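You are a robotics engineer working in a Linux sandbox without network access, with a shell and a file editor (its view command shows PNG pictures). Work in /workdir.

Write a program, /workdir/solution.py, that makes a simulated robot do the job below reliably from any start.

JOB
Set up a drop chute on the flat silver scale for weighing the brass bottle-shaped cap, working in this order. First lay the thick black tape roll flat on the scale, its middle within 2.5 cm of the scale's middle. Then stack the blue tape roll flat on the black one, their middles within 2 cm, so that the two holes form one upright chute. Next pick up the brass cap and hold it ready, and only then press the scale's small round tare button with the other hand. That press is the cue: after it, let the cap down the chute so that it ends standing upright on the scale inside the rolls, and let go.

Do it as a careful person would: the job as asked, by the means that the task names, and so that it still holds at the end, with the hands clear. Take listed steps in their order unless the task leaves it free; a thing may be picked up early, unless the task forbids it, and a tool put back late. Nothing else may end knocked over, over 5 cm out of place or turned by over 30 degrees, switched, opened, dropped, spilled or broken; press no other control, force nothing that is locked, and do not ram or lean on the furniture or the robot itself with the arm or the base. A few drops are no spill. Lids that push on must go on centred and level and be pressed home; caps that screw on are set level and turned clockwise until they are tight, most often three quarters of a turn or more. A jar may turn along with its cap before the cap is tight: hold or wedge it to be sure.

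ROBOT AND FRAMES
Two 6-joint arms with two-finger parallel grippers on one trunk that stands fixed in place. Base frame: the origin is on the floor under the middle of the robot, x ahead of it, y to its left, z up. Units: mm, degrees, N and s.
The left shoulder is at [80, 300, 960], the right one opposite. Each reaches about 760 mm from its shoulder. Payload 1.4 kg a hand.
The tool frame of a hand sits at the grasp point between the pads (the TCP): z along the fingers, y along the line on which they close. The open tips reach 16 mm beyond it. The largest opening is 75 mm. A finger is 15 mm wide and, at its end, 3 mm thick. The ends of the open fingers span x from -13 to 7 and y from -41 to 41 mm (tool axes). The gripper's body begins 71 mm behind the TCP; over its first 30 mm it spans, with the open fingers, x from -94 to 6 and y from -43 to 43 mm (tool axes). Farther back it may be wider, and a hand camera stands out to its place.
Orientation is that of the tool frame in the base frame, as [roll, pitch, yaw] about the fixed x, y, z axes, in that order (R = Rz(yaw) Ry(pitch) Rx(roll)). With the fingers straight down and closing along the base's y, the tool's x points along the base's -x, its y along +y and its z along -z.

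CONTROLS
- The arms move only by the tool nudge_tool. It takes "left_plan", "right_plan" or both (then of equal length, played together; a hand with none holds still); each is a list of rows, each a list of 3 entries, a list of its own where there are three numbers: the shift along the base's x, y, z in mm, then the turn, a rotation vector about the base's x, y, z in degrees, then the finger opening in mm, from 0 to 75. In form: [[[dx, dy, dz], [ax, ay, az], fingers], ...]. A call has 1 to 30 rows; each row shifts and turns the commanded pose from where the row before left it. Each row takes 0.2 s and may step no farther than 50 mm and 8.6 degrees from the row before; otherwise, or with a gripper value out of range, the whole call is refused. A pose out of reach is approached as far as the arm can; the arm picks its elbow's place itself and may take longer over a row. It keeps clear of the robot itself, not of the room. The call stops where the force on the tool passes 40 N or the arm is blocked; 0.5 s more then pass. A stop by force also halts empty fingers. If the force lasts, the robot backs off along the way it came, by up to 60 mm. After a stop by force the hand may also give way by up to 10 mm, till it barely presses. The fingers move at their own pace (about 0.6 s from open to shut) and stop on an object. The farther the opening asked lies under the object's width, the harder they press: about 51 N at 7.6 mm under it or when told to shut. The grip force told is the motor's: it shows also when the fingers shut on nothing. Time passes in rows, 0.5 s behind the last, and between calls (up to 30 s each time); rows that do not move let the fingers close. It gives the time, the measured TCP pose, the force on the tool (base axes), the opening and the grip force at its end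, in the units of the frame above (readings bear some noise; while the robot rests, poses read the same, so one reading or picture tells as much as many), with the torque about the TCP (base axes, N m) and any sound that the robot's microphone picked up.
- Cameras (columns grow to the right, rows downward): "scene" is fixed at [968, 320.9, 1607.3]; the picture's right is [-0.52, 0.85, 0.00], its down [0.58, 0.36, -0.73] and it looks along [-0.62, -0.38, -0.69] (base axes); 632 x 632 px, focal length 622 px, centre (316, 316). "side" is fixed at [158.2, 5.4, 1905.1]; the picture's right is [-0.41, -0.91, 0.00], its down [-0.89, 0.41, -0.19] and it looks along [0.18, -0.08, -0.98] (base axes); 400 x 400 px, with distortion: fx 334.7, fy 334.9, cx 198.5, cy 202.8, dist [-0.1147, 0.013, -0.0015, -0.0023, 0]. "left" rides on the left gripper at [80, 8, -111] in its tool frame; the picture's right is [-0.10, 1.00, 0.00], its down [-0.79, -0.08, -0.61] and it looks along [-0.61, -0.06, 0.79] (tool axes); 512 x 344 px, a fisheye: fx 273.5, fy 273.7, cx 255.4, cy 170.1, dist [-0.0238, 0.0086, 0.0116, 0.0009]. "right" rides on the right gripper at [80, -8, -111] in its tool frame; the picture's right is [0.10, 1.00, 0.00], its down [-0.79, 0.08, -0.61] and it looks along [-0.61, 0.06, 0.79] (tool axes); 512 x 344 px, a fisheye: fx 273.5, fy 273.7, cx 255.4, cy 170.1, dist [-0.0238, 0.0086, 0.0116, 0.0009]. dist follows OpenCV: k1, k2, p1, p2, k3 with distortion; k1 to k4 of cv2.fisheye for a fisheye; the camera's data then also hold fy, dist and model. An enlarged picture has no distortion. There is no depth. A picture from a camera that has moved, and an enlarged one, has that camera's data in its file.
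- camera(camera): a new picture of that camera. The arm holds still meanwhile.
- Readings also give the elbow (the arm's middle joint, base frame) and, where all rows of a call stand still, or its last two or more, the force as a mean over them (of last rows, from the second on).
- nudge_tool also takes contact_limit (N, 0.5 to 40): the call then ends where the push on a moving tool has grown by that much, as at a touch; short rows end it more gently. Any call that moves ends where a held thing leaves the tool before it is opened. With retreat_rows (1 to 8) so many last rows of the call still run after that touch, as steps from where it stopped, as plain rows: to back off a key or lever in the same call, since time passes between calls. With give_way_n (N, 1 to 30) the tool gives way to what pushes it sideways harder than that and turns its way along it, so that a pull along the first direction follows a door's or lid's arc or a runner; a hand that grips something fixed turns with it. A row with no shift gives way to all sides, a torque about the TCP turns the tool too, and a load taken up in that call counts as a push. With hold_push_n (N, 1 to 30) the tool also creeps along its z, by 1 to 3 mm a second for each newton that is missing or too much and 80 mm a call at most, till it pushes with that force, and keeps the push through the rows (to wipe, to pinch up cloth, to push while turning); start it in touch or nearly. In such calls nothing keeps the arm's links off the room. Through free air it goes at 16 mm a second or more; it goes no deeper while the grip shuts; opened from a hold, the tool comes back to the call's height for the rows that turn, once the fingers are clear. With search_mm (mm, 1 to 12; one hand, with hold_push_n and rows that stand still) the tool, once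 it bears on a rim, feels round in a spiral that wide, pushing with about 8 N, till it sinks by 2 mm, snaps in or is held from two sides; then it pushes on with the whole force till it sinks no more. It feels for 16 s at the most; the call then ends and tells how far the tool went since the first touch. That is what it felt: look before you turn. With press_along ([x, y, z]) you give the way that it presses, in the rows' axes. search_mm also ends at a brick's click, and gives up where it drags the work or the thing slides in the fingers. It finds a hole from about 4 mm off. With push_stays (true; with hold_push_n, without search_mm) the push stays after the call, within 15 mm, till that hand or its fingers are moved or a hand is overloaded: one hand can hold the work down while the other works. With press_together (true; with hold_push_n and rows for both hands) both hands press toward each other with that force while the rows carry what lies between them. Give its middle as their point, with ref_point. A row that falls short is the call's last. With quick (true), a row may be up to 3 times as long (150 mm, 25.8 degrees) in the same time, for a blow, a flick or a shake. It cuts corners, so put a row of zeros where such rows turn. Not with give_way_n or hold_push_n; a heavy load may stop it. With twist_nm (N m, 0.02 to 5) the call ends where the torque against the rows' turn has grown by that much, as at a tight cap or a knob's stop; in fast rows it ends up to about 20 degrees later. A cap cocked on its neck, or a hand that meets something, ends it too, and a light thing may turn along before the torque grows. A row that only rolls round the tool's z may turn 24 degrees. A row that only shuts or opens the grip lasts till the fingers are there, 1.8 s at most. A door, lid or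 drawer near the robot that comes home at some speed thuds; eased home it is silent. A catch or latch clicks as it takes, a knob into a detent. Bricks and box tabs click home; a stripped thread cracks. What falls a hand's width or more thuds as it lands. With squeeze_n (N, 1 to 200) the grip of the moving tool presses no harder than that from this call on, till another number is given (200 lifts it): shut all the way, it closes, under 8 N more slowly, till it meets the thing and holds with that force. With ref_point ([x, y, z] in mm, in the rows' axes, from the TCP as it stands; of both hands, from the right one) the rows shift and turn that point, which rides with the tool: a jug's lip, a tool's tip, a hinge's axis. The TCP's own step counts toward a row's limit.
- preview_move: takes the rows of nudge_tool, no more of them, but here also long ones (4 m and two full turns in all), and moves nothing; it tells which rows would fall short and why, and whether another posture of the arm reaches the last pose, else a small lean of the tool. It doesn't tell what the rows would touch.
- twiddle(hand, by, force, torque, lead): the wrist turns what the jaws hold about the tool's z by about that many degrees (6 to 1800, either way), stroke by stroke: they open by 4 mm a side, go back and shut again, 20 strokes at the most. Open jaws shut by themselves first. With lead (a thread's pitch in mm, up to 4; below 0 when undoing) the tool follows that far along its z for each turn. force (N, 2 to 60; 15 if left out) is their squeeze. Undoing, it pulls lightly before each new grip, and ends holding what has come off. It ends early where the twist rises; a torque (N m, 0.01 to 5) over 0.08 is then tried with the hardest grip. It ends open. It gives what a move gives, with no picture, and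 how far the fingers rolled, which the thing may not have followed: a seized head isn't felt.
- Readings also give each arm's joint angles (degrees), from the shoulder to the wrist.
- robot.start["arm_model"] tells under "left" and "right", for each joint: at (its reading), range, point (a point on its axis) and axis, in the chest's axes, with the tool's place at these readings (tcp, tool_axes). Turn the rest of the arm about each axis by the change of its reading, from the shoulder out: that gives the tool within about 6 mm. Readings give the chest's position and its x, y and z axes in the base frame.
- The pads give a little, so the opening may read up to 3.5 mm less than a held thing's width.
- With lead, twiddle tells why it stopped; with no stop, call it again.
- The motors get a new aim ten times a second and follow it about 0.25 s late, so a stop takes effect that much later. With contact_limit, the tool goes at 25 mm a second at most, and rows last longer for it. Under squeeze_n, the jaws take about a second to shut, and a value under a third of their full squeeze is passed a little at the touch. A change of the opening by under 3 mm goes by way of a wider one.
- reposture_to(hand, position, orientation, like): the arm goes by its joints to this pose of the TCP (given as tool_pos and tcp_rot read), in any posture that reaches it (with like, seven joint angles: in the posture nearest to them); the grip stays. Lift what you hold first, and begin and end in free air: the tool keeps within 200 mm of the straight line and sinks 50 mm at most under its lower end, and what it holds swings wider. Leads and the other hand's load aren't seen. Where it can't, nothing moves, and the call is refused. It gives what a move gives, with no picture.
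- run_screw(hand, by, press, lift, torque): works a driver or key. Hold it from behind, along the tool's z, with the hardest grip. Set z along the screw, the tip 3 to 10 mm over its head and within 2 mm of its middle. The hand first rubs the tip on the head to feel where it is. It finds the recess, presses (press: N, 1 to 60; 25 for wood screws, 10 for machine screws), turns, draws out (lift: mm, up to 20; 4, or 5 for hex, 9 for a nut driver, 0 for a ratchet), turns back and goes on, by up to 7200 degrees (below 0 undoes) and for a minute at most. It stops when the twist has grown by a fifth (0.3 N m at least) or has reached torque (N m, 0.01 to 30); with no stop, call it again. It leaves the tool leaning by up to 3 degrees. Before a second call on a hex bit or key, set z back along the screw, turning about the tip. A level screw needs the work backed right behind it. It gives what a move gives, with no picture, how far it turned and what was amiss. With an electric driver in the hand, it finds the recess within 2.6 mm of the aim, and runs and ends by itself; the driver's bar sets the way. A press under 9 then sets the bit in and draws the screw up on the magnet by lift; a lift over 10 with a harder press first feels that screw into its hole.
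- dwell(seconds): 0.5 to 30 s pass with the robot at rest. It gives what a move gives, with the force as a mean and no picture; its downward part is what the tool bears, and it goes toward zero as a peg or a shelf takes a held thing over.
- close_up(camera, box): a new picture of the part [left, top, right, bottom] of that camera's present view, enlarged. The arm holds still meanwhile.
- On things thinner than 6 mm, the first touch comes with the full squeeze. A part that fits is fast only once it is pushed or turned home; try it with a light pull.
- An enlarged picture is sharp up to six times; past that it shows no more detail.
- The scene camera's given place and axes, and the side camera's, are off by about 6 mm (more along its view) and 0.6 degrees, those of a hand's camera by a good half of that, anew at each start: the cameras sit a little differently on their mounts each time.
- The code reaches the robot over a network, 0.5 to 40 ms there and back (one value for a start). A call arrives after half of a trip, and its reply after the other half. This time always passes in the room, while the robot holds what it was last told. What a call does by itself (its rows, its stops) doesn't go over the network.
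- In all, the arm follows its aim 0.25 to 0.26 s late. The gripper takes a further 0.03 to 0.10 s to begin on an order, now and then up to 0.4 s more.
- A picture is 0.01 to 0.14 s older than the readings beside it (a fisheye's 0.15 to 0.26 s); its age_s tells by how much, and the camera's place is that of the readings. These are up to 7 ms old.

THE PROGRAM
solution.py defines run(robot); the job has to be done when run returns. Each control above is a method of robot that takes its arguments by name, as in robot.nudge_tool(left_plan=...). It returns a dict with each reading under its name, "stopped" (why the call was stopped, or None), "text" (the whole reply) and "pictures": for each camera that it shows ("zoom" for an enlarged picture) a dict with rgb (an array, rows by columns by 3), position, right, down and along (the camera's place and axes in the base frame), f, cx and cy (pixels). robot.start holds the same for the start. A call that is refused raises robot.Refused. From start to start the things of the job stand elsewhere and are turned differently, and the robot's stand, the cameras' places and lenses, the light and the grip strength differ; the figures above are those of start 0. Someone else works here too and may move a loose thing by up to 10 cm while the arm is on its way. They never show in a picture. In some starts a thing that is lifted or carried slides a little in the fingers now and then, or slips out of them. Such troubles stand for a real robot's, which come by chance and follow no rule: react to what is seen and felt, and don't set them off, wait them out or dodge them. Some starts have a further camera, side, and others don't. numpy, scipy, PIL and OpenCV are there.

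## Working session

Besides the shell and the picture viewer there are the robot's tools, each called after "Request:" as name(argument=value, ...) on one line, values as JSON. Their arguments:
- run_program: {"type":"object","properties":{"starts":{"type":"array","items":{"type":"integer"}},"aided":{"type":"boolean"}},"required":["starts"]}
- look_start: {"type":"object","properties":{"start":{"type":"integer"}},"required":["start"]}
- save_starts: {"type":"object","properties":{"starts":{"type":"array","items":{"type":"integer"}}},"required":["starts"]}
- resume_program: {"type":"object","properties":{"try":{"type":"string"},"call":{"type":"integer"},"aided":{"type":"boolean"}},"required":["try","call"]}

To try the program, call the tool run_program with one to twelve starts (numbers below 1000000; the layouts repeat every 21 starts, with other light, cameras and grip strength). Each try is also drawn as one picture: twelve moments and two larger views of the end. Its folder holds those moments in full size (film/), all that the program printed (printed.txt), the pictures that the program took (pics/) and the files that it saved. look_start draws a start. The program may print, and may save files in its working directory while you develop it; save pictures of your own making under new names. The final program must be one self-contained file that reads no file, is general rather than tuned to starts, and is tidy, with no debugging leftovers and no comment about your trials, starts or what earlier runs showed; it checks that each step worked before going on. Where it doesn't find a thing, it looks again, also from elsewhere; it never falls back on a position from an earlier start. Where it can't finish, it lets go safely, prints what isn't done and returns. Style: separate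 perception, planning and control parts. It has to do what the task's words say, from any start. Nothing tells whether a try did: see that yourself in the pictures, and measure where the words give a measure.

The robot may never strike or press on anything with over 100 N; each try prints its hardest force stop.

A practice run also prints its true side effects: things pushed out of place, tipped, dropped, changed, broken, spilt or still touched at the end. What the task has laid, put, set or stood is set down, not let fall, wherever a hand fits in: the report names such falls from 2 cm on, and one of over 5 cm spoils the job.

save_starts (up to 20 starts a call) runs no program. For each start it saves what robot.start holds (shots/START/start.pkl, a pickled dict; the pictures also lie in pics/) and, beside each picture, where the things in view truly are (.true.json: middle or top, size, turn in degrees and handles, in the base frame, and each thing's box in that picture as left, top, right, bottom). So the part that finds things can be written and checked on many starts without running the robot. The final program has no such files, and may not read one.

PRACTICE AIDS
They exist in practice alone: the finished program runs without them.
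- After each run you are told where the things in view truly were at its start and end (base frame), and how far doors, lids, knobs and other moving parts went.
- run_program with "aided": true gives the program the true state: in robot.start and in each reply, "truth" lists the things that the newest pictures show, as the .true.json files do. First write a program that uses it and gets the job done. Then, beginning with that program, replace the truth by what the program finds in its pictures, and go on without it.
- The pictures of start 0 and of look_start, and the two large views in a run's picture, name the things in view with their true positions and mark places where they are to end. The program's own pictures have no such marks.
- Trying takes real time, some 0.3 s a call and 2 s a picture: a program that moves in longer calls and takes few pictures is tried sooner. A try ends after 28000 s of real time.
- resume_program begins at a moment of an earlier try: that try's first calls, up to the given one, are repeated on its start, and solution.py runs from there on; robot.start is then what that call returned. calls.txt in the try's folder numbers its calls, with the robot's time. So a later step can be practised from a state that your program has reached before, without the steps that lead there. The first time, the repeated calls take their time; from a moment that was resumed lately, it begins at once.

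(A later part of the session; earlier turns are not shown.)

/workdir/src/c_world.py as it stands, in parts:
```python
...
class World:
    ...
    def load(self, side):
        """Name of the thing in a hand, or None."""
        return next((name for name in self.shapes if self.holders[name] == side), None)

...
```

Request:
run_program(starts=[3,8,11,14,18,19,21,24], aided=true)

```text
start 3: the program ran to its end; ended at 243 s after 163 calls; force stops 0; side effects: none; picture: runs/016_start3/film.png
truly, at the start (base frame, mm): duct tape middle [522.0, 449.0, 924.0], turned 103.0 degrees; parts scale middle [487.0, 117.0, 909.0], turned 175.0 degrees; masking tape middle [473.0, -150.0, 912.0], turned 175.0 degrees; brass master cap middle [533.0, 298.0, 939.0], turned -80.0 degrees; parts scale tare button middle [440.0, 208.0, 919.0], slid to -0.0 (shut 0.0, open 2.0); count button middle [290.0, 690.0, 984.0], slid to -0.0 (shut 0.0, open 4.0); park button middle [290.0, 760.0, 984.0], slid to -0.0 (shut 0.0, open 4.0); ring lift switch middle [410.0, 690.0, 987.0], turned to 0.0 degrees (shut 0.0, open 60.0); red light switch middle [410.0, 790.0, 987.0], turned to 60.0 degrees (shut 0.0, open 60.0); right start button middle [685.0, -255.0, 962.0], slid to -0.0 (shut 0.0, open 4.0); pocket tray middle [718.0, -460.0, 915.0], turned -93.0 degrees; air pressure knob middle [410.0, 900.0, 986.0], turned to 180.0 degrees (shut 0.0, open 270.0)
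truly, at the end (base frame, mm): duct tape middle [486.0, 116.0, 942.0], turned 66.0 degrees; parts scale middle [487.0, 117.0, 909.0], turned 175.0 degrees; masking tape middle [490.0, 115.0, 978.0], turned -155.0 degrees; brass master cap middle [491.0, 115.0, 957.0], turned -109.0 degrees; parts scale tare button middle [440.0, 208.0, 919.0], slid to -0.0 (shut 0.0, open 2.0); count button middle [290.0, 690.0, 984.0], slid to -0.0 (shut 0.0, open 4.0); ring lift switch middle [410.0, 690.0, 987.0], turned to 0.0 degrees (shut 0.0, open 60.0); park button middle [290.0, 760.0, 984.0], slid to -0.0 (shut 0.0, open 4.0); gauge plunger middle [445.0, -740.0, 1152.0], slid to -0.0 (shut 0.0, open 32.0); left start button middle [685.0, 255.0, 962.0], slid to -0.0 (shut 0.0, open 4.0); right start button middle [685.0, -255.0, 962.0], slid to -0.0 (shut 0.0, open 4.0)
truly, parts that move: parts scale tare button slides from 0 (shut) to 2 (open) mm: -0 at the start, -0 to 2 on the way, -0 at the end; count button slides from 0 (shut) to 4 (open) mm: -0 at the start, -0 to -0 on the way, -0 at the end; park button slides from 0 (shut) to 4 (open) mm: -0 at the start, -0 to -0 on the way, -0 at the end; ring lift switch turns from 0 (shut) to 60 (open) degrees: 0 at the start, 0 to 0 on the way, 0 at the end; red light switch turns from 0 (shut) to 60 (open) degrees: 60 at the start, 60 to 60 on the way, 60 at the end; right start button slides from 0 (shut) to 4 (open) mm: -0 at the start, -0 to -0 on the way, -0 at the end; air pressure knob turns from 0 (shut) to 270 (open) degrees: 180 at the start, 180 to 180 on the way, 180 at the end; left start button slides from 0 (shut) to 4 (open) mm: -0 at the start, -0 to -0 on the way, -0 at the end
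Done: the cap stands upright in the chute on the tared scale.
calls 163 real 364

start 8: the program ran to its end; ended at 242 s after 172 calls; force stops 0; side effects: none; picture: runs/016_start8/film.png
truly, at the start (base frame, mm): duct tape middle [543.0, 279.0, 924.0], turned 121.0 degrees; parts scale middle [536.0, -17.0, 909.0], turned 16.0 degrees; masking tape middle [457.0, -333.0, 912.0], turned -67.0 degrees; brass master cap middle [688.0, 66.0, 939.0], turned -127.0 degrees; parts scale tare button middle [613.0, -84.0, 919.0], slid to -0.0 (shut 0.0, open 2.0); ring lift switch middle [360.0, 640.0, 987.0], turned to 0.0 degrees (shut 0.0, open 60.0); count button middle [240.0, 640.0, 984.0], slid to -0.0 (shut 0.0, open 4.0); left start button middle [635.0, 205.0, 962.0], slid to -0.0 (shut 0.0, open 4.0); gauge plunger middle [395.0, -790.0, 1152.0], slid to -0.0 (shut 0.0, open 32.0); park button middle [240.0, 710.0, 984.0], slid to -0.0 (shut 0.0, open 4.0); right start button middle [635.0, -305.0, 962.0], slid to -0.0 (shut 0.0, open 4.0); red light switch middle [360.0, 740.0, 987.0], turned to 60.0 degrees (shut 0.0, open 60.0)
truly, at the end (base frame, mm): duct tape middle [536.0, -18.0, 942.0], turned 91.0 degrees; parts scale middle [536.0, -17.0, 909.0], turned 16.0 degrees; masking tape middle [537.0, -16.0, 978.0], turned -41.0 degrees; brass master cap middle [541.0, -20.0, 957.0], turned -139.0 degrees; parts scale tare button middle [613.0, -84.0, 919.0], slid to -0.0 (shut 0.0, open 2.0); count button middle [240.0, 640.0, 984.0], slid to -0.0 (shut 0.0, open 4.0); ring lift switch middle [360.0, 640.0, 987.0], turned to 0.0 degrees (shut 0.0, open 60.0); right start button middle [635.0, -305.0, 962.0], slid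 to -0.0 (shut 0.0, open 4.0); park button middle [240.0, 710.0, 984.0], slid to -0.0 (shut 0.0, open 4.0); left start button middle [635.0, 205.0, 962.0], slid to -0.0 (shut 0.0, open 4.0); red light switch middle [360.0, 740.0, 987.0], turned to 60.0 degrees (shut 0.0, open 60.0); pocket tray middle [668.0, -510.0, 915.0], turned -93.0 degrees; gauge plunger middle [395.0, -790.0, 1152.0], slid to -0.0 (shut 0.0, open 32.0)
truly, parts that move: parts scale tare button slides from 0 (shut) to 2 (open) mm: -0 at the start, -0 to 2 on the way, -0 at the end; ring lift switch turns from 0 (shut) to 60 (open) degrees: 0 at the start, 0 to 0 on the way, 0 at the end; count button slides from 0 (shut) to 4 (open) mm: -0 at the start, -0 to -0 on the way, -0 at the end; left start button slides from 0 (shut) to 4 (open) mm: -0 at the start, -0 to -0 on the way, -0 at the end; gauge plunger slides from 0 (shut) to 32 (open) mm: -0 at the start, -0 to -0 on the way, -0 at the end; park button slides from 0 (shut) to 4 (open) mm: -0 at the start, -0 to -0 on the way, -0 at the end; right start button slides from 0 (shut) to 4 (open) mm: -0 at the start, -0 to -0 on the way, -0 at the end; red light switch turns from 0 (shut) to 60 (open) degrees: 60 at the start, 60 to 60 on the way, 60 at the end
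Done: the cap stands upright in the chute on the tared scale.
calls 172 real 365

start 11: the program ran to its end; ended at 219 s after 134 calls; force stops 0; side effects: none; picture: runs/016_start11/film.png
truly, at the start (base frame, mm): duct tape middle [436.0, 210.0, 924.0], turned 150.0 degrees; parts scale middle [501.0, -76.0, 909.0], turned -113.0 degrees; masking tape middle [527.0, -296.0, 912.0], turned -163.0 degrees; brass master cap middle [732.0, 165.0, 939.0], turned 77.0 degrees; parts scale tare button middle [400.0, -94.0, 919.0], slid to -0.0 (shut 0.0, open 2.0); left start button middle [685.0, 355.0, 962.0], slid to -0.0 (shut 0.0, open 4.0); right start button middle [685.0, -155.0, 962.0], slid to -0.0 (shut 0.0, open 4.0); pocket tray middle [718.0, -360.0, 915.0], turned -93.0 degrees; count button middle [290.0, 790.0, 984.0], slid to -0.0 (shut 0.0, open 4.0); ring lift switch middle [410.0, 790.0, 987.0], turned to 0.0 degrees (shut 0.0, open 60.0)
truly, at the end (base frame, mm): duct tape middle [501.0, -77.0, 942.0], turned 121.0 degrees; parts scale middle [501.0, -76.0, 909.0], turned -113.0 degrees; masking tape middle [501.0, -75.0, 978.0], turned -141.0 degrees; brass master cap middle [502.0, -79.0, 957.0], turned 47.0 degrees; parts scale tare button middle [400.0, -94.0, 919.0], slid to -0.0 (shut 0.0, open 2.0); gauge plunger middle [445.0, -640.0, 1152.0], slid to -0.0 (shut 0.0, open 32.0); left start button middle [685.0, 355.0, 962.0], slid to -0.0 (shut 0.0, open 4.0); count button middle [290.0, 790.0, 984.0], slid to -0.0 (shut 0.0, open 4.0)
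truly, parts that move: parts scale tare button slides from 0 (shut) to 2 (open) mm: -0 at the start, -0 to 2 on the way, -0 at the end; left start button slides from 0 (shut) to 4 (open) mm: -0 at the start, -0 to -0 on the way, -0 at the end; right start button slides from 0 (shut) to 4 (open) mm: -0 at the start, -0 to -0 on the way, -0 at the end; count button slides from 0 (shut) to 4 (open) mm: -0 at the start, -0 to -0 on the way, -0 at the end; ring lift switch turns from 0 (shut) to 60 (open) degrees: 0 at the start, 0 to 0 on the way, 0 at the end; gauge plunger slides from 0 (shut) to 32 (open) mm: -0 at the start, -0 to -0 on the way, -0 at the end
Done: the cap stands upright in the chute on the tared scale.
calls 134 real 329

start 14: the program ran to its end; ended at 233 s after 138 calls; force stops 0; side effects: none; picture: runs/016_start14/film.png
truly, at the start (base frame, mm): duct tape middle [536.0, 209.0, 924.0], turned -161.0 degrees; parts scale middle [544.0, -96.0, 909.0], turned -97.0 degrees; masking tape middle [507.0, -362.0, 912.0], turned 26.0 degrees; brass master cap middle [582.0, 45.0, 939.0], turned -14.0 degrees; parts scale tare button middle [452.0, -140.0, 919.0], slid to -0.0 (shut 0.0, open 2.0); left start button middle [685.0, 305.0, 962.0], slid to -0.0 (shut 0.0, open 4.0); right start button middle [685.0, -205.0, 962.0], slid to -0.0 (shut 0.0, open 4.0); pocket tray middle [718.0, -410.0, 915.0], turned -93.0 degrees
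truly, at the end (base frame, mm): duct tape middle [544.0, -97.0, 942.0], turned 180.0 degrees; parts scale middle [544.0, -96.0, 909.0], turned -97.0 degrees; masking tape middle [545.0, -96.0, 978.0], turned 52.0 degrees; brass master cap middle [545.0, -96.0, 957.0], turned -16.0 degrees; parts scale tare button middle [452.0, -140.0, 919.0], slid to -0.0 (shut 0.0, open 2.0); gauge plunger middle [445.0, -690.0, 1152.0], slid to -0.0 (shut 0.0, open 32.0); ring lift switch middle [410.0, 740.0, 987.0], turned to 0.0 degrees (shut 0.0, open 60.0); left start button middle [685.0, 305.0, 962.0], slid to -0.0 (shut 0.0, open 4.0); right start button middle [685.0, -205.0, 962.0], slid to -0.0 (shut 0.0, open 4.0)
truly, parts that move: parts scale tare button slides from 0 (shut) to 2 (open) mm: -0 at the start, -0 to 2 on the way, -0 at the end; left start button slides from 0 (shut) to 4 (open) mm: -0 at the start, -0 to -0 on the way, -0 at the end; right start button slides from 0 (shut) to 4 (open) mm: -0 at the start, -0 to -0 on the way, -0 at the end; ring lift switch turns from 0 (shut) to 60 (open) degrees: 0 at the start, 0 to 0 on the way, 0 at the end; gauge plunger slides from 0 (shut) to 32 (open) mm: -0 at the start, -0 to -0 on the way, -0 at the end
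Done: the cap stands upright in the chute on the tared scale.
calls 138 real 351

start 18: the program ran to its end; ended at 301 s after 231 calls; force stops 0; side effects: none; picture: runs/016_start18/film.png
truly, at the start (base frame, mm): duct tape middle [555.0, 302.0, 924.0], turned 126.0 degrees; parts scale middle [574.0, 51.0, 909.0], turned -29.0 degrees; masking tape middle [471.0, -310.0, 912.0], turned -159.0 degrees; brass master cap middle [769.0, 211.0, 939.0], turned 18.0 degrees; parts scale tare button middle [580.0, -51.0, 919.0], slid to -0.0 (shut 0.0, open 2.0); right start button middle [685.0, -255.0, 962.0], slid to -0.0 (shut 0.0, open 4.0); left start button middle [685.0, 255.0, 962.0], slid to -0.0 (shut 0.0, open 4.0); count button middle [290.0, 690.0, 984.0], slid to -0.0 (shut 0.0, open 4.0); ring lift switch middle [410.0, 690.0, 987.0], turned to 0.0 degrees (shut 0.0, open 60.0); pocket tray middle [718.0, -460.0, 915.0], turned -93.0 degrees
truly, at the end (base frame, mm): duct tape middle [574.0, 51.0, 942.0], turned 94.0 degrees; parts scale middle [574.0, 51.0, 909.0], turned -29.0 degrees; masking tape middle [573.0, 53.0, 978.0], turned -135.0 degrees; brass master cap middle [573.0, 51.0, 957.0], turned -9.0 degrees; parts scale tare button middle [580.0, -51.0, 919.0], slid to -0.0 (shut 0.0, open 2.0); count button middle [290.0, 690.0, 984.0], slid to -0.0 (shut 0.0, open 4.0); ring lift switch middle [410.0, 690.0, 987.0], turned to 0.0 degrees (shut 0.0, open 60.0); gauge plunger middle [445.0, -740.0, 1152.0], slid to -0.0 (shut 0.0, open 32.0); right start button middle [685.0, -255.0, 962.0], slid to -0.0 (shut 0.0, open 4.0); left start button middle [685.0, 255.0, 962.0], slid to -0.0 (shut 0.0, open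 4.0)
truly, parts that move: parts scale tare button slides from 0 (shut) to 2 (open) mm: -0 at the start, -0 to 2 on the way, -0 at the end; right start button slides from 0 (shut) to 4 (open) mm: -0 at the start, -0 to -0 on the way, -0 at the end; left start button slides from 0 (shut) to 4 (open) mm: -0 at the start, -0 to -0 on the way, -0 at the end; count button slides from 0 (shut) to 4 (open) mm: -0 at the start, -0 to -0 on the way, -0 at the end; ring lift switch turns from 0 (shut) to 60 (open) degrees: 0 at the start, 0 to 0 on the way, 0 at the end; gauge plunger slides from 0 (shut) to 32 (open) mm: -0 at the start, -0 to -0 on the way, -0 at the end
Setback: the black roll has moved.
Done: the cap stands upright in the chute on the tared scale.
calls 231 real 428

start 19: the program ran to its end; ended at 221 s after 147 calls; force stops 0; side effects: none; picture: runs/016_start19/film.png
truly, at the start (base frame, mm): duct tape middle [404.0, 456.0, 924.0], turned 15.0 degrees; parts scale middle [485.0, 163.0, 909.0], turned -89.0 degrees; masking tape middle [422.0, -55.0, 912.0], turned -109.0 degrees; brass master cap middle [583.0, 364.0, 939.0], turned -90.0 degrees; parts scale tare button middle [399.0, 107.0, 919.0], slid to -0.0 (shut 0.0, open 2.0); count button middle [240.0, 690.0, 984.0], slid to -0.0 (shut 0.0, open 4.0); ring lift switch middle [360.0, 690.0, 987.0], turned to 0.0 degrees (shut 0.0, open 60.0); park button middle [240.0, 760.0, 984.0], slid to -0.0 (shut 0.0, open 4.0); gauge plunger middle [395.0, -740.0, 1152.0], slid to -0.0 (shut 0.0, open 32.0); red light switch middle [360.0, 790.0, 987.0], turned to 60.0 degrees (shut 0.0, open 60.0); left start button middle [635.0, 255.0, 962.0], slid to -0.0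 (shut 0.0, open 4.0)
truly, at the end (base frame, mm): duct tape middle [488.0, 160.0, 942.0], turned -31.0 degrees; parts scale middle [485.0, 163.0, 909.0], turned -89.0 degrees; masking tape middle [489.0, 161.0, 978.0], turned -83.0 degrees; brass master cap middle [488.0, 161.0, 957.0], turned -115.0 degrees; parts scale tare button middle [399.0, 107.0, 919.0], slid to -0.0 (shut 0.0, open 2.0); count button middle [240.0, 690.0, 984.0], slid to -0.0 (shut 0.0, open 4.0); ring lift switch middle [360.0, 690.0, 987.0], turned to 0.0 degrees (shut 0.0, open 60.0); left start button middle [635.0, 255.0, 962.0], slid to -0.0 (shut 0.0, open 4.0); right start button middle [635.0, -255.0, 962.0], slid to -0.0 (shut 0.0, open 4.0); park button middle [240.0, 760.0, 984.0], slid to -0.0 (shut 0.0, open 4.0); pocket tray middle [668.0, -460.0, 915.0], turned -93.0 degrees; red light switch middle [360.0, 790.0, 987.0], turned to 60.0 degrees (shut 0.0, open 60.0)
truly, parts that move: parts scale tare button slides from 0 (shut) to 2 (open) mm: -0 at the start, -0 to 2 on the way, -0 at the end; count button slides from 0 (shut) to 4 (open) mm: -0 at the start, -0 to -0 on the way, -0 at the end; ring lift switch turns from 0 (shut) to 60 (open) degrees: 0 at the start, 0 to 0 on the way, 0 at the end; park button slides from 0 (shut) to 4 (open) mm: -0 at the start, -0 to -0 on the way, -0 at the end; gauge plunger slides from 0 (shut) to 32 (open) mm: -0 at the start, -0 to -0 on the way, -0 at the end; red light switch turns from 0 (shut) to 60 (open) degrees: 60 at the start, 60 to 60 on the way, 60 at the end; left start button slides from 0 (shut) to 4 (open) mm: -0 at the start, -0 to -0 on the way, -0 at the end; right start button slides from 0 (shut) to 4 (open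) mm: -0 at the start, -0 to -0 on the way, -0 at the end
Done: the cap stands upright in the chute on the tared scale.
calls 147 real 335

start 21: the program ran to its end; ended at 242 s after 171 calls; force stops 0; side effects: none; picture: runs/016_start21/film.png
truly, at the start (base frame, mm): duct tape middle [405.0, 224.0, 924.0], turned 127.0 degrees; parts scale middle [464.0, -65.0, 909.0], turned 155.0 degrees; masking tape middle [500.0, -328.0, 912.0], turned 108.0 degrees; brass master cap middle [636.0, 132.0, 939.0], turned -125.0 degrees; parts scale tare button middle [450.0, 36.0, 919.0], slid to -0.0 (shut 0.0, open 2.0); ring lift switch middle [360.0, 640.0, 987.0], turned to 0.0 degrees (shut 0.0, open 60.0); left start button middle [635.0, 205.0, 962.0], slid to -0.0 (shut 0.0, open 4.0); count button middle [240.0, 640.0, 984.0], slid to -0.0 (shut 0.0, open 4.0); gauge plunger middle [395.0, -790.0, 1152.0], slid to -0.0 (shut 0.0, open 32.0); park button middle [240.0, 710.0, 984.0], slid to -0.0 (shut 0.0, open 4.0); right start button middle [635.0, -305.0, 962.0], slid to -0.0 (shut 0.0, open 4.0); red light switch middle [360.0, 740.0, 987.0], turned to 60.0 degrees (shut 0.0, open 60.0)
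truly, at the end (base frame, mm): duct tape middle [464.0, -67.0, 942.0], turned 95.0 degrees; parts scale middle [464.0, -65.0, 909.0], turned 155.0 degrees; masking tape middle [464.0, -66.0, 978.0], turned 138.0 degrees; brass master cap middle [465.0, -68.0, 957.0], turned -150.0 degrees; parts scale tare button middle [450.0, 36.0, 919.0], slid to -0.0 (shut 0.0, open 2.0); count button middle [240.0, 640.0, 984.0], slid to -0.0 (shut 0.0, open 4.0); ring lift switch middle [360.0, 640.0, 987.0], turned to 0.0 degrees (shut 0.0, open 60.0); park button middle [240.0, 710.0, 984.0], slid to -0.0 (shut 0.0, open 4.0); right start button middle [635.0, -305.0, 962.0], slid to -0.0 (shut 0.0, open 4.0); red light switch middle [360.0, 740.0, 987.0], turned to 60.0 degrees (shut 0.0, open 60.0); left start button middle [635.0, 205.0, 962.0], slid to -0.0 (shut 0.0, open 4.0); load button middle [240.0, 780.0, 984.0], slid to -0.0 (shut 0.0, open 4.0); pocket tray middle [668.0, -510.0, 915.0], turned -93.0 degrees
truly, parts that move: parts scale tare button slides from 0 (shut) to 2 (open) mm: -0 at the start, -0 to 2 on the way, -0 at the end; ring lift switch turns from 0 (shut) to 60 (open) degrees: 0 at the start, 0 to 0 on the way, 0 at the end; left start button slides from 0 (shut) to 4 (open) mm: -0 at the start, -0 to -0 on the way, -0 at the end; count button slides from 0 (shut) to 4 (open) mm: -0 at the start, -0 to -0 on the way, -0 at the end; gauge plunger slides from 0 (shut) to 32 (open) mm: -0 at the start, -0 to -0 on the way, -0 at the end; park button slides from 0 (shut) to 4 (open) mm: -0 at the start, -0 to -0 on the way, -0 at the end; right start button slides from 0 (shut) to 4 (open) mm: -0 at the start, -0 to -0 on the way, -0 at the end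; red light switch turns from 0 (shut) to 60 (open) degrees: 60 at the start, 60 to 60 on the way, 60 at the end
Done: the cap stands upright in the chute on the tared scale.
calls 171 real 368

start 24: the program ran to its end; ended at 276 s after 206 calls; force stops 0; side effects: none; picture: runs/016_start24/film.png
truly, at the start (base frame, mm): duct tape middle [522.0, 449.0, 924.0], turned 103.0 degrees; parts scale middle [487.0, 117.0, 909.0], turned 175.0 degrees; masking tape middle [473.0, -150.0, 912.0], turned 175.0 degrees; brass master cap middle [533.0, 298.0, 939.0], turned -80.0 degrees; parts scale tare button middle [440.0, 208.0, 919.0], slid to -0.0 (shut 0.0, open 2.0); count button middle [290.0, 690.0, 984.0], slid to -0.0 (shut 0.0, open 4.0); park button middle [290.0, 760.0, 984.0], slid to -0.0 (shut 0.0, open 4.0); ring lift switch middle [410.0, 690.0, 987.0], turned to 0.0 degrees (shut 0.0, open 60.0); red light switch middle [410.0, 790.0, 987.0], turned to 60.0 degrees (shut 0.0, open 60.0); right start button middle [685.0, -255.0, 962.0], slid to -0.0 (shut 0.0, open 4.0); pocket tray middle [718.0, -460.0, 915.0], turned -93.0 degrees; air pressure knob middle [410.0, 900.0, 986.0], turned to 180.0 degrees (shut 0.0, open 270.0)
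truly, at the end (base frame, mm): duct tape middle [488.0, 118.0, 942.0], turned 59.0 degrees; parts scale middle [487.0, 117.0, 909.0], turned 175.0 degrees; masking tape middle [489.0, 118.0, 978.0], turned -154.0 degrees; brass master cap middle [491.0, 117.0, 957.0], turned -102.0 degrees; parts scale tare button middle [440.0, 208.0, 919.0], slid to -0.0 (shut 0.0, open 2.0); count button middle [290.0, 690.0, 984.0], slid to -0.0 (shut 0.0, open 4.0); ring lift switch middle [410.0, 690.0, 987.0], turned to 0.0 degrees (shut 0.0, open 60.0); gauge plunger middle [445.0, -740.0, 1152.0], slid to -0.0 (shut 0.0, open 32.0); park button middle [290.0, 760.0, 984.0], slid to -0.0 (shut 0.0, open 4.0); left start button middle [685.0, 255.0, 962.0], slid to -0.0 (shut 0.0, open 4.0); right start button middle [685.0, -255.0, 962.0], slid to -0.0 (shut 0.0, open 4.0)
truly, parts that move: parts scale tare button slides from 0 (shut) to 2 (open) mm: -0 at the start, -0 to 2 on the way, -0 at the end; count button slides from 0 (shut) to 4 (open) mm: -0 at the start, -0 to -0 on the way, -0 at the end; park button slides from 0 (shut) to 4 (open) mm: -0 at the start, -0 to -0 on the way, -0 at the end; ring lift switch turns from 0 (shut) to 60 (open) degrees: 0 at the start, 0 to 0 on the way, 0 at the end; red light switch turns from 0 (shut) to 60 (open) degrees: 60 at the start, 60 to 60 on the way, 60 at the end; right start button slides from 0 (shut) to 4 (open) mm: -0 at the start, -0 to -0 on the way, -0 at the end; air pressure knob turns from 0 (shut) to 270 (open) degrees: 180 at the start, 180 to 180 on the way, 180 at the end; left start button slides from 0 (shut) to 4 (open) mm: -0 at the start, -0 to -0 on the way, -0 at the end
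Done: the cap stands upright in the chute on the tared scale.
calls 206 real 411
```

```bash
cd /workdir && mkdir -p keep && cp -r src keep/src_016 && sed -n '/== press_tare/,/== set_down/p' runs/015_start15/log.txt | cut -c1-170
```

```text
109 == press_tare right left
110 t164 l 3 cmd [0.0 0.0 0.0] lag [0.6 -0.5 0.7] F [-0 -0 -1] w 0.0 0.0  
110 == hold_ready right left
110 -- touch left cost 0.26 at [400 -251 935] az -44 tilt 55 roll 0 0.2s
111 t171 r 29 cmd [-14.3 -387.8 29.0] lag [-1.8 5.7 0.1] F [-6 2 -5] w 0.0 13.7  
112 t177 l 30 cmd [95.8 -617.0 -86.2] lag [-3.4 1.7 1.7] F [-4 7 -2] w 0.0 0.0  
113 t178 l 1 cmd [0.0 0.0 0.0] lag [0.0 0.0 0.1] F [-3 7 -2] w 0.0 0.0  
114 LOOK scene   b1:0.89 b2:0.88 blu:1.00 bra:0.84e[-2 -2 1]lean2/2 sca:0.78 
122 LOOK left   blu:0.98 bra:0.94e[-1 -3 1]lean2/2 sca:0.76 bla:0.66 corr [-4.9 5.0 -6.3 0.9 0.3 -0.4]
123 t185 l 7 cmd [8.2 -7.7 -16.5] lag [0.2 -0.0 2.6] F [-4 6 -1] w 0.0 0.0  
124 t186 l 6 cmd [-0.1 -0.2 -9.8] lag [1.0 -1.5 3.1] F [0 0 1] w 0.0 0.0  
125 t188 l 5 cmd [-1.0 1.5 -6.5] lag [0.8 -1.1 3.8] F [-0 -0 1] w 0.0 0.0  
126 t189 l 5 cmd [-0.8 1.1 -4.0] lag [-0.7 0.1 -5.0] F [-2 4 0] w 0.0 0.0  
134 LOOK left   blu:0.94 bra:1.00e[-2 -3 1]lean1/2 sca:0.61 bla:0.64 corr [0.2 0.4 -0.4 -0.1 -0.0 -0.1]
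135 t196 l 6 cmd [0.6 -0.7 -7.2] lag [-0.5 0.5 -3.5] F [1 -1 1] w 0.0 0.0  
143 LOOK left   blu:0.85 bra:1.00e[-2 -3 1]lean1/2 sca:0.57 bla:0.71 corr [0.1 -0.4 -0.2 -0.0 0.0 0.1]
144 t202 l 7 cmd [0.4 -0.2 -3.1] lag [1.4 -1.4 0.8] F [0 -3 1] w 0.0 0.0  
145 t204 l 10 cmd [-11.0 16.3 -54.2] lag [9.5 -16.5 48.8] F [-4 5 4] w 0.0 0.0  {'heard': 'click'}
146 t207 l 10 cmd [11.2 -16.5 53.7] lag [-6.8 13.2 -48.5] F [0 -1 -0] w 0.0 0.0  
147 t209 l 9 cmd [-0.3 0.5 41.1] lag [-2.4 4.2 -1.3] F [-3 7 -2] w 0.0 0.0  
148 t216 l 30 cmd [-101.1 631.8 98.3] lag [-2.9 -1.0 -6.1] F [-3 1 -3] w 0.0 0.0  
149 t217 l 2 cmd [0.0 0.0 0.0] lag [0.0 -0.1 0.1] F [-2 -0 -2] w 0.0 0.0  
149 == set_down right blue roll
```

```bash
cd /workdir && grep -n "==\|--\|!!" runs/016_start24/log.txt | cut -c1-150; echo; grep -n "==\|--\|!!" runs/016_start18/log.txt | cut -c1-150
```

```text
1:  0 == prepare
2:  1 -- find  start button 1 True 20.1s
3:  2 -- find  start button 2 True 12.2s
4:  3 -- find  blue roll True 5.1s
5:  4 -- find  black roll True 7.2s
6:  5 -- find  brass cap True 7.3s
7:  6 -- find  scale True 28.8s
16: 12 == survey
18: 13 -- pick left black roll cost 0.02 at [532 407 937] az 11 tilt 45 roll 0 0.5s
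19: 13 -- pick right black roll cost inf at [530 498 935] az -11 tilt 20 roll 0 0.2s
20: 13 == take_hold left black roll
39: 31 == set_down left scale
40: 31 -- place left [0.0 -29.9 0.0] 0.1s
57: 54 == survey
59: 55 -- pick left blue roll cost 0.15 at [429 -168 923] az -61 tilt 45 roll -0 0.4s
60: 55 -- pick right blue roll cost 0.16 at [480 -192 923] az 13 tilt 45 roll -0 0.4s
61: 55 == take_hold left blue roll
86:128 == set_down left black roll
87:128 -- place left [0.0 -29.8 0.0] 0.1s
104:148 == survey
106:149 -- touch right cost 0.29 at [427 207 935] az 26 tilt 55 roll 0 0.2s
107:149 -- touch left cost 0.20 at [429 212 936] az -13 tilt 45 roll 0 0.5s
108:149 -- pick left brass cap cost 0.05 at [526 301 982] az 0 tilt 40 roll -0 0.2s
109:149 -- pick right brass cap cost inf at [527 302 983] az -18 tilt 30 roll -0 0.1s
110:149 == take_hold left brass cap
128:166 == press_tare left right
130:167 == hold_ready left right
131:167 -- touch right cost 0.29 at [427 207 935] az 26 tilt 55 roll 0 0.2s
147:182 == set_down left blue roll
148:182 -- place left [0.0 -22.8 0.0] 0.1s
170:205 == survey

1:  0 == prepare
2:  1 -- find  start button 1 True 8.6s
3:  2 -- find  start button 2 True 7.4s
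4:  3 -- find  blue roll True 5.1s
5:  4 -- find  black roll True 3.3s
6:  5 -- find  brass cap True 2.3s
7:  6 -- find  scale True 16.4s
16: 12 == survey
18: 13 -- pick left black roll cost 0.02 at [554 256 941] az -7 tilt 50 roll 0 1.7s
19: 13 -- pick right black roll cost inf at [574 347 935] az -19 tilt 20 roll 0 0.5s
20: 13 == take_hold left black roll
27: 22 == find_again black roll
28: 23 -- find  black roll True 17.5s
29: 23 !! take_hold left black roll Setback('the black roll has moved')
30: 23 == clear_hands
33: 25 == survey
35: 26 -- pick left black roll cost 0.02 at [532 311 940] az -0 tilt 50 roll 0 1.0s
36: 26 -- pick right black roll cost inf at [544 402 935] az -16 tilt 20 roll 0 0.3s
37: 26 == take_hold left black roll
55: 52 == set_down left scale
56: 52 -- place left [0.0 -32.8 0.0] 0.1s
73: 89 == clear_hands
74: 89 == survey
76: 90 -- pick left blue roll cost inf at [511 -337 924] az -126 tilt 20 roll 0 0.2s
77: 90 -- pick right blue roll cost 0.17 at [466 -357 922] az -9 tilt 50 roll -0 0.4s
78: 90 == take_hold right blue roll
97:108 == set_down right black roll
98:108 -- place right [0.0 20.2 0.0] 0.1s
102:111 -- place right [1.0 20.1 -6.0] 0.0s
116:124 == clear_hands
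117:124 == survey
119:125 -- touch right cost 0.20 at [576 -55 936] az 32 tilt 45 roll 0 0.4s
120:125 -- touch left cost 0.34 at [573 -52 934] az 1 tilt 55 roll 0 0.3s
121:125 -- pick left brass cap cost 0.57 at [764 210 978] az -0 tilt 70 roll -0 0.1s
122:125 -- pick right brass cap cost inf at [768 211 983] az -35 tilt 30 roll -0 0.1s
123:125 == take_hold left brass cap
145:171 == press_tare left right
147:172 == hold_ready left right
148:172 -- touch right cost 0.20 at [576 -55 936] az 32 tilt 45 roll 0 0.4s
167:190 == set_down left blue roll
168:190 -- place left [0.2 -25.7 0.0] 0.1s
187:229 == clear_hands
189:230 == survey
```

```bash
cd /workdir && cat dev/common.py dev/z.py; ls runs/015_start15/pics | sed -n 1,12p; python - <<'E'
import sys,pickle,json,glob,numpy as np
sys.path.insert(0,'/workdir')
from scipy.spatial.transform import Rotation
snap=pickle.load(open('runs/015_start15/snap.pkl','rb'))
fs=sorted(glob.glob('runs/015_start15/pics/*_left.json')+glob.glob('runs/015_start15/pics/*_right.json'))
print(len(fs)); print(open(fs[3]).read()[:600]); print(fs[:50])
E
```

```text
import sys,os,pickle,glob,json,time
os.environ['OMP_NUM_THREADS']='1'; os.environ['OPENBLAS_NUM_THREADS']='1'
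exec(''.join(open(f).read() for f in sorted(glob.glob('/workdir/src/*.py'))))
cv2.setNumThreads(1)
from PIL import Image
np.set_printoptions(suppress=True,linewidth=200,precision=1)
def start(s): return pickle.load(open(f'/workdir/shots/{s}/start.pkl','rb'))
def truth(s):
    T={}
    for k in (s%21,s%21+21,s):
      for f in glob.glob(f'/workdir/shots/{k}/pics/*.true.json'):
        for t in json.load(open(f))['things']: T[t['name']]=t
    return T
def true_things(T):
    o={}
    for n,s in [('duct tape',BLACK_ROLL),('masking tape',BLUE_ROLL),('parts scale',SCALE),('brass master cap',CAP)]:
        if n in T: o[n]=Thing(s,Pose([*T[n]['centre'][:2],T[n]['foot_top_z'][0]],turn([0,0,T[n]['yaw']])))
    for n in ['left start button','right start button']:
        if n in T: o[n]=Thing(START_BUTTON,Pose([*T[n]['centre'][:2],900]))
    return o
def draw(view,things,z=2,flip=False):
    rgb=view.rgb.copy(); rgb[view.hidden>0,1]+=.08
    im=cv2.resize((np.clip(rgb,0,1)*255).astype(np.uint8),None,fx=z,fy=z,interpolation=cv2.INTER_CUBIC)
    for t in things:
        e=Edges(view,t,[x for x in things if x is not t and not isinstance(x.shape,Hand)])
        for p in e.pixels: cv2.circle(im,tuple(np.round(((p+.5)*z-.5)*8).astype(int)),8,(255,0,255),-1,cv2.LINE_AA,3)
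    return np.ascontiguousarray(im[::-1,::-1]) if flip else im
exec(open('dev/common.py').read())
def pic(f):
    d=json.load(open(f.replace('.png','.json'))); d['rgb']=np.array(Image.open(f).convert('RGB')); return d
000_left.json
000_left.png
000_right.json
000_right.png
000_scene.json
000_scene.png
000_side.json
000_side.png
001_zoom.json
001_zoom.png
002_zoom.json
002_zoom.png
39
{"position": [170.3, -393.9, 1141.2], "right": [-0.2877, 0.9566, -0.0468], "down": [0.3582, 0.1528, 0.921], "along": [0.8882, 0.2482, -0.3866], "f": 273.5, "cx": 255.4, "cy": 170.1, "fy": 273.7, "dist": [-0.0238, 0.0086, 0.0116, 0.0009], "model": "fisheye", "age_s": 0.18}
['runs/015_start15/pics/000_left.json', 'runs/015_start15/pics/000_right.json', 'runs/015_start15/pics/012_left.json', 'runs/015_start15/pics/016_right.json', 'runs/015_start15/pics/022_right.json', 'runs/015_start15/pics/027_right.json', 'runs/015_start15/pics/037_right.json', 'runs/015_start15/pics/043_right.json', 'runs/015_start15/pics/048_right.json', 'runs/015_start15/pics/054_right.json', 'runs/015_start15/pics/057_right.json', 'runs/015_start15/pics/064_right.json', 'runs/015_start15/pics/073_right.json', 'runs/015_start15/pics/078_right.json', 'runs/015_start15/pics/084_right.json', 'runs/015_start15/pics/088_right.json', 'runs/015_start15/pics/094_right.json', 'runs/015_start15/pics/097_right.json', 'runs/015_start15/pics/101_right.json', 'runs/015_start15/pics/111_right.json', 'runs/015_start15/pics/118_right.json', 'runs/015_start15/pics/121_right.json', 'runs/015_start15/pics/124_right.json', 'runs/015_start15/pics/129_right.json', 'runs/015_start15/pics/136_left.json', 'runs/015_start15/pics/138_left.json', 'runs/015_start15/pics/140_left.json', 'runs/015_start15/pics/142_left.json', 'runs/015_start15/pics/149_left.json',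 'runs/015_start15/pics/151_left.json', 'runs/015_start15/pics/153_left.json', 'runs/015_start15/pics/155_left.json', 'runs/015_start15/pics/158_left.json', 'runs/015_start15/pics/160_left.json', 'runs/015_start15/pics/162_left.json', 'runs/015_start15/pics/165_left.json', 'runs/015_start15/pics/177_right.json', 'runs/015_start15/pics/182_right.json', 'runs/015_start15/pics/190_right.json']
```

```bash
cd /workdir && python - <<'E'
import sys,pickle,json,glob,numpy as np
from scipy.spatial.transform import Rotation
np.set_printoptions(suppress=True,precision=2,linewidth=150)
for run in ['015_start15','016_start24']:
  snap=pickle.load(open(f'runs/{run}/snap.pkl','rb'))
  for side in ['left','right']:
    P=np.array([json.load(open(f))['position'] for f in sorted(glob.glob(f'runs/{run}/pics/*_{side}.json'))])
    for s in snap:
        if s[1]==side:
            r=s[5]; R=Rotation.from_euler('xyz',r[side+'_tcp_rot'],degrees=True).as_matrix()
            loc=(P-r[side+'_tool_pos'])@R
            k=np.linalg.norm(loc-[80,8 if side=='left' else -8,-111],axis=1).argmin()
            print(run,s[0],side,loc[k],r[side+'_width'])
E
```

```text
015_start15 9 left [  81.46    8.47 -111.79] 74.9
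015_start15 122 left [  80.66    7.99 -112.44] 0.0
015_start15 134 left [  80.46    8.24 -112.28] 0.0
015_start15 143 left [  80.56    8.01 -112.19] 0.0
015_start15 12 right [  81.04   -7.53 -110.35] 74.9
015_start15 17 right [  80.97   -7.27 -110.24] 46.1
015_start15 29 right [  81.     -7.65 -110.6 ] 46.1
015_start15 34 right [  80.91   -7.45 -110.55] 46.1
015_start15 38 right [  80.71   -7.3  -110.41] 46.1
015_start15 43 right [  80.72   -7.63 -110.35] 21.2
015_start15 46 right [  81.16   -7.73 -110.78] 21.2
015_start15 52 right [  80.98   -7.66 -110.55] 21.2
015_start15 59 right [  81.07   -7.82 -110.52] 46.4
015_start15 64 right [  80.99   -7.92 -110.58] 46.4
015_start15 69 right [  81.11   -7.91 -110.41] 46.4
015_start15 73 right [  80.85   -7.97 -110.64] 46.4
015_start15 78 right [  81.24   -7.74 -110.8 ] 16.6
015_start15 81 right [  80.99   -7.42 -110.55] 16.6
015_start15 85 right [  80.54   -7.64 -110.6 ] 16.6
015_start15 93 right [  80.85   -7.86 -110.53] 45.7
015_start15 99 right [  81.09   -7.36 -110.92] 39.6
015_start15 102 right [  81.19   -7.61 -110.9 ] 39.6
015_start15 105 right [  81.17   -7.89 -110.61] 39.6
015_start15 109 right [  81.13   -7.58 -110.6 ] 13.7
015_start15 152 right [  80.88   -7.74 -110.89] 13.7
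015_start15 157 right [  81.12   -7.6  -110.62] 13.7
015_start15 164 right [  81.22   -7.25 -110.8 ] 40.0
016_start24 9 left [  80.71    6.84 -111.65] 75.0
016_start24 17 left [  80.55    6.72 -111.93] 45.9
016_start24 22 left [  80.46    7.08 -112.  ] 45.9
016_start24 26 left [  80.76    7.04 -111.79] 45.9
016_start24 31 left [  80.82    6.88 -112.12] 21.6
016_start24 34 left [  80.42    6.52 -111.14] 21.6
016_start24 46 left [  80.16    6.15 -111.73] 21.6
016_start24 53 left [  80.24    6.61 -111.46] 45.4
016_start24 65 left [  79.96    6.71 -111.24] 45.4
016_start24 76 left [  79.7     6.59 -111.1 ] 45.4
016_start24 86 left [  79.77    6.63 -110.9 ] 45.4
016_start24 96 left [  79.55    6.33 -110.79] 45.4
016_start24 107 left [  79.82    6.64 -111.04] 45.4
016_start24 117 left [  79.67    6.28 -110.63] 45.4
016_start24 128 left [  79.76    6.83 -110.81] 18.8
016_start24 133 left [  80.22    6.47 -111.53] 18.8
016_start24 138 left [  80.36    6.97 -111.2 ] 18.8
016_start24 147 left [  80.25    6.47 -111.62] 45.9
016_start24 153 left [  80.6     6.8  -111.77] 39.8
016_start24 157 left [  80.39    6.8  -111.79] 39.8
016_start24 161 left [  80.25    6.92 -111.98] 39.8
016_start24 166 left [  80.91    6.79 -112.03] 13.7
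016_start24 186 left [  80.55    6.62 -111.54] 13.7
016_start24 197 left [  80.22    6.69 -111.27] 13.7
016_start24 204 left [  80.24    6.51 -111.53] 39.8
016_start24 12 right [  80.77   -8.   -110.57] 75.0
016_start24 171 right [  81.05   -8.07 -110.97] 0.0
016_start24 175 right [  81.03   -8.12 -110.91] 0.0
016_start24 177 right [  81.32   -7.96 -110.73] 0.0
```

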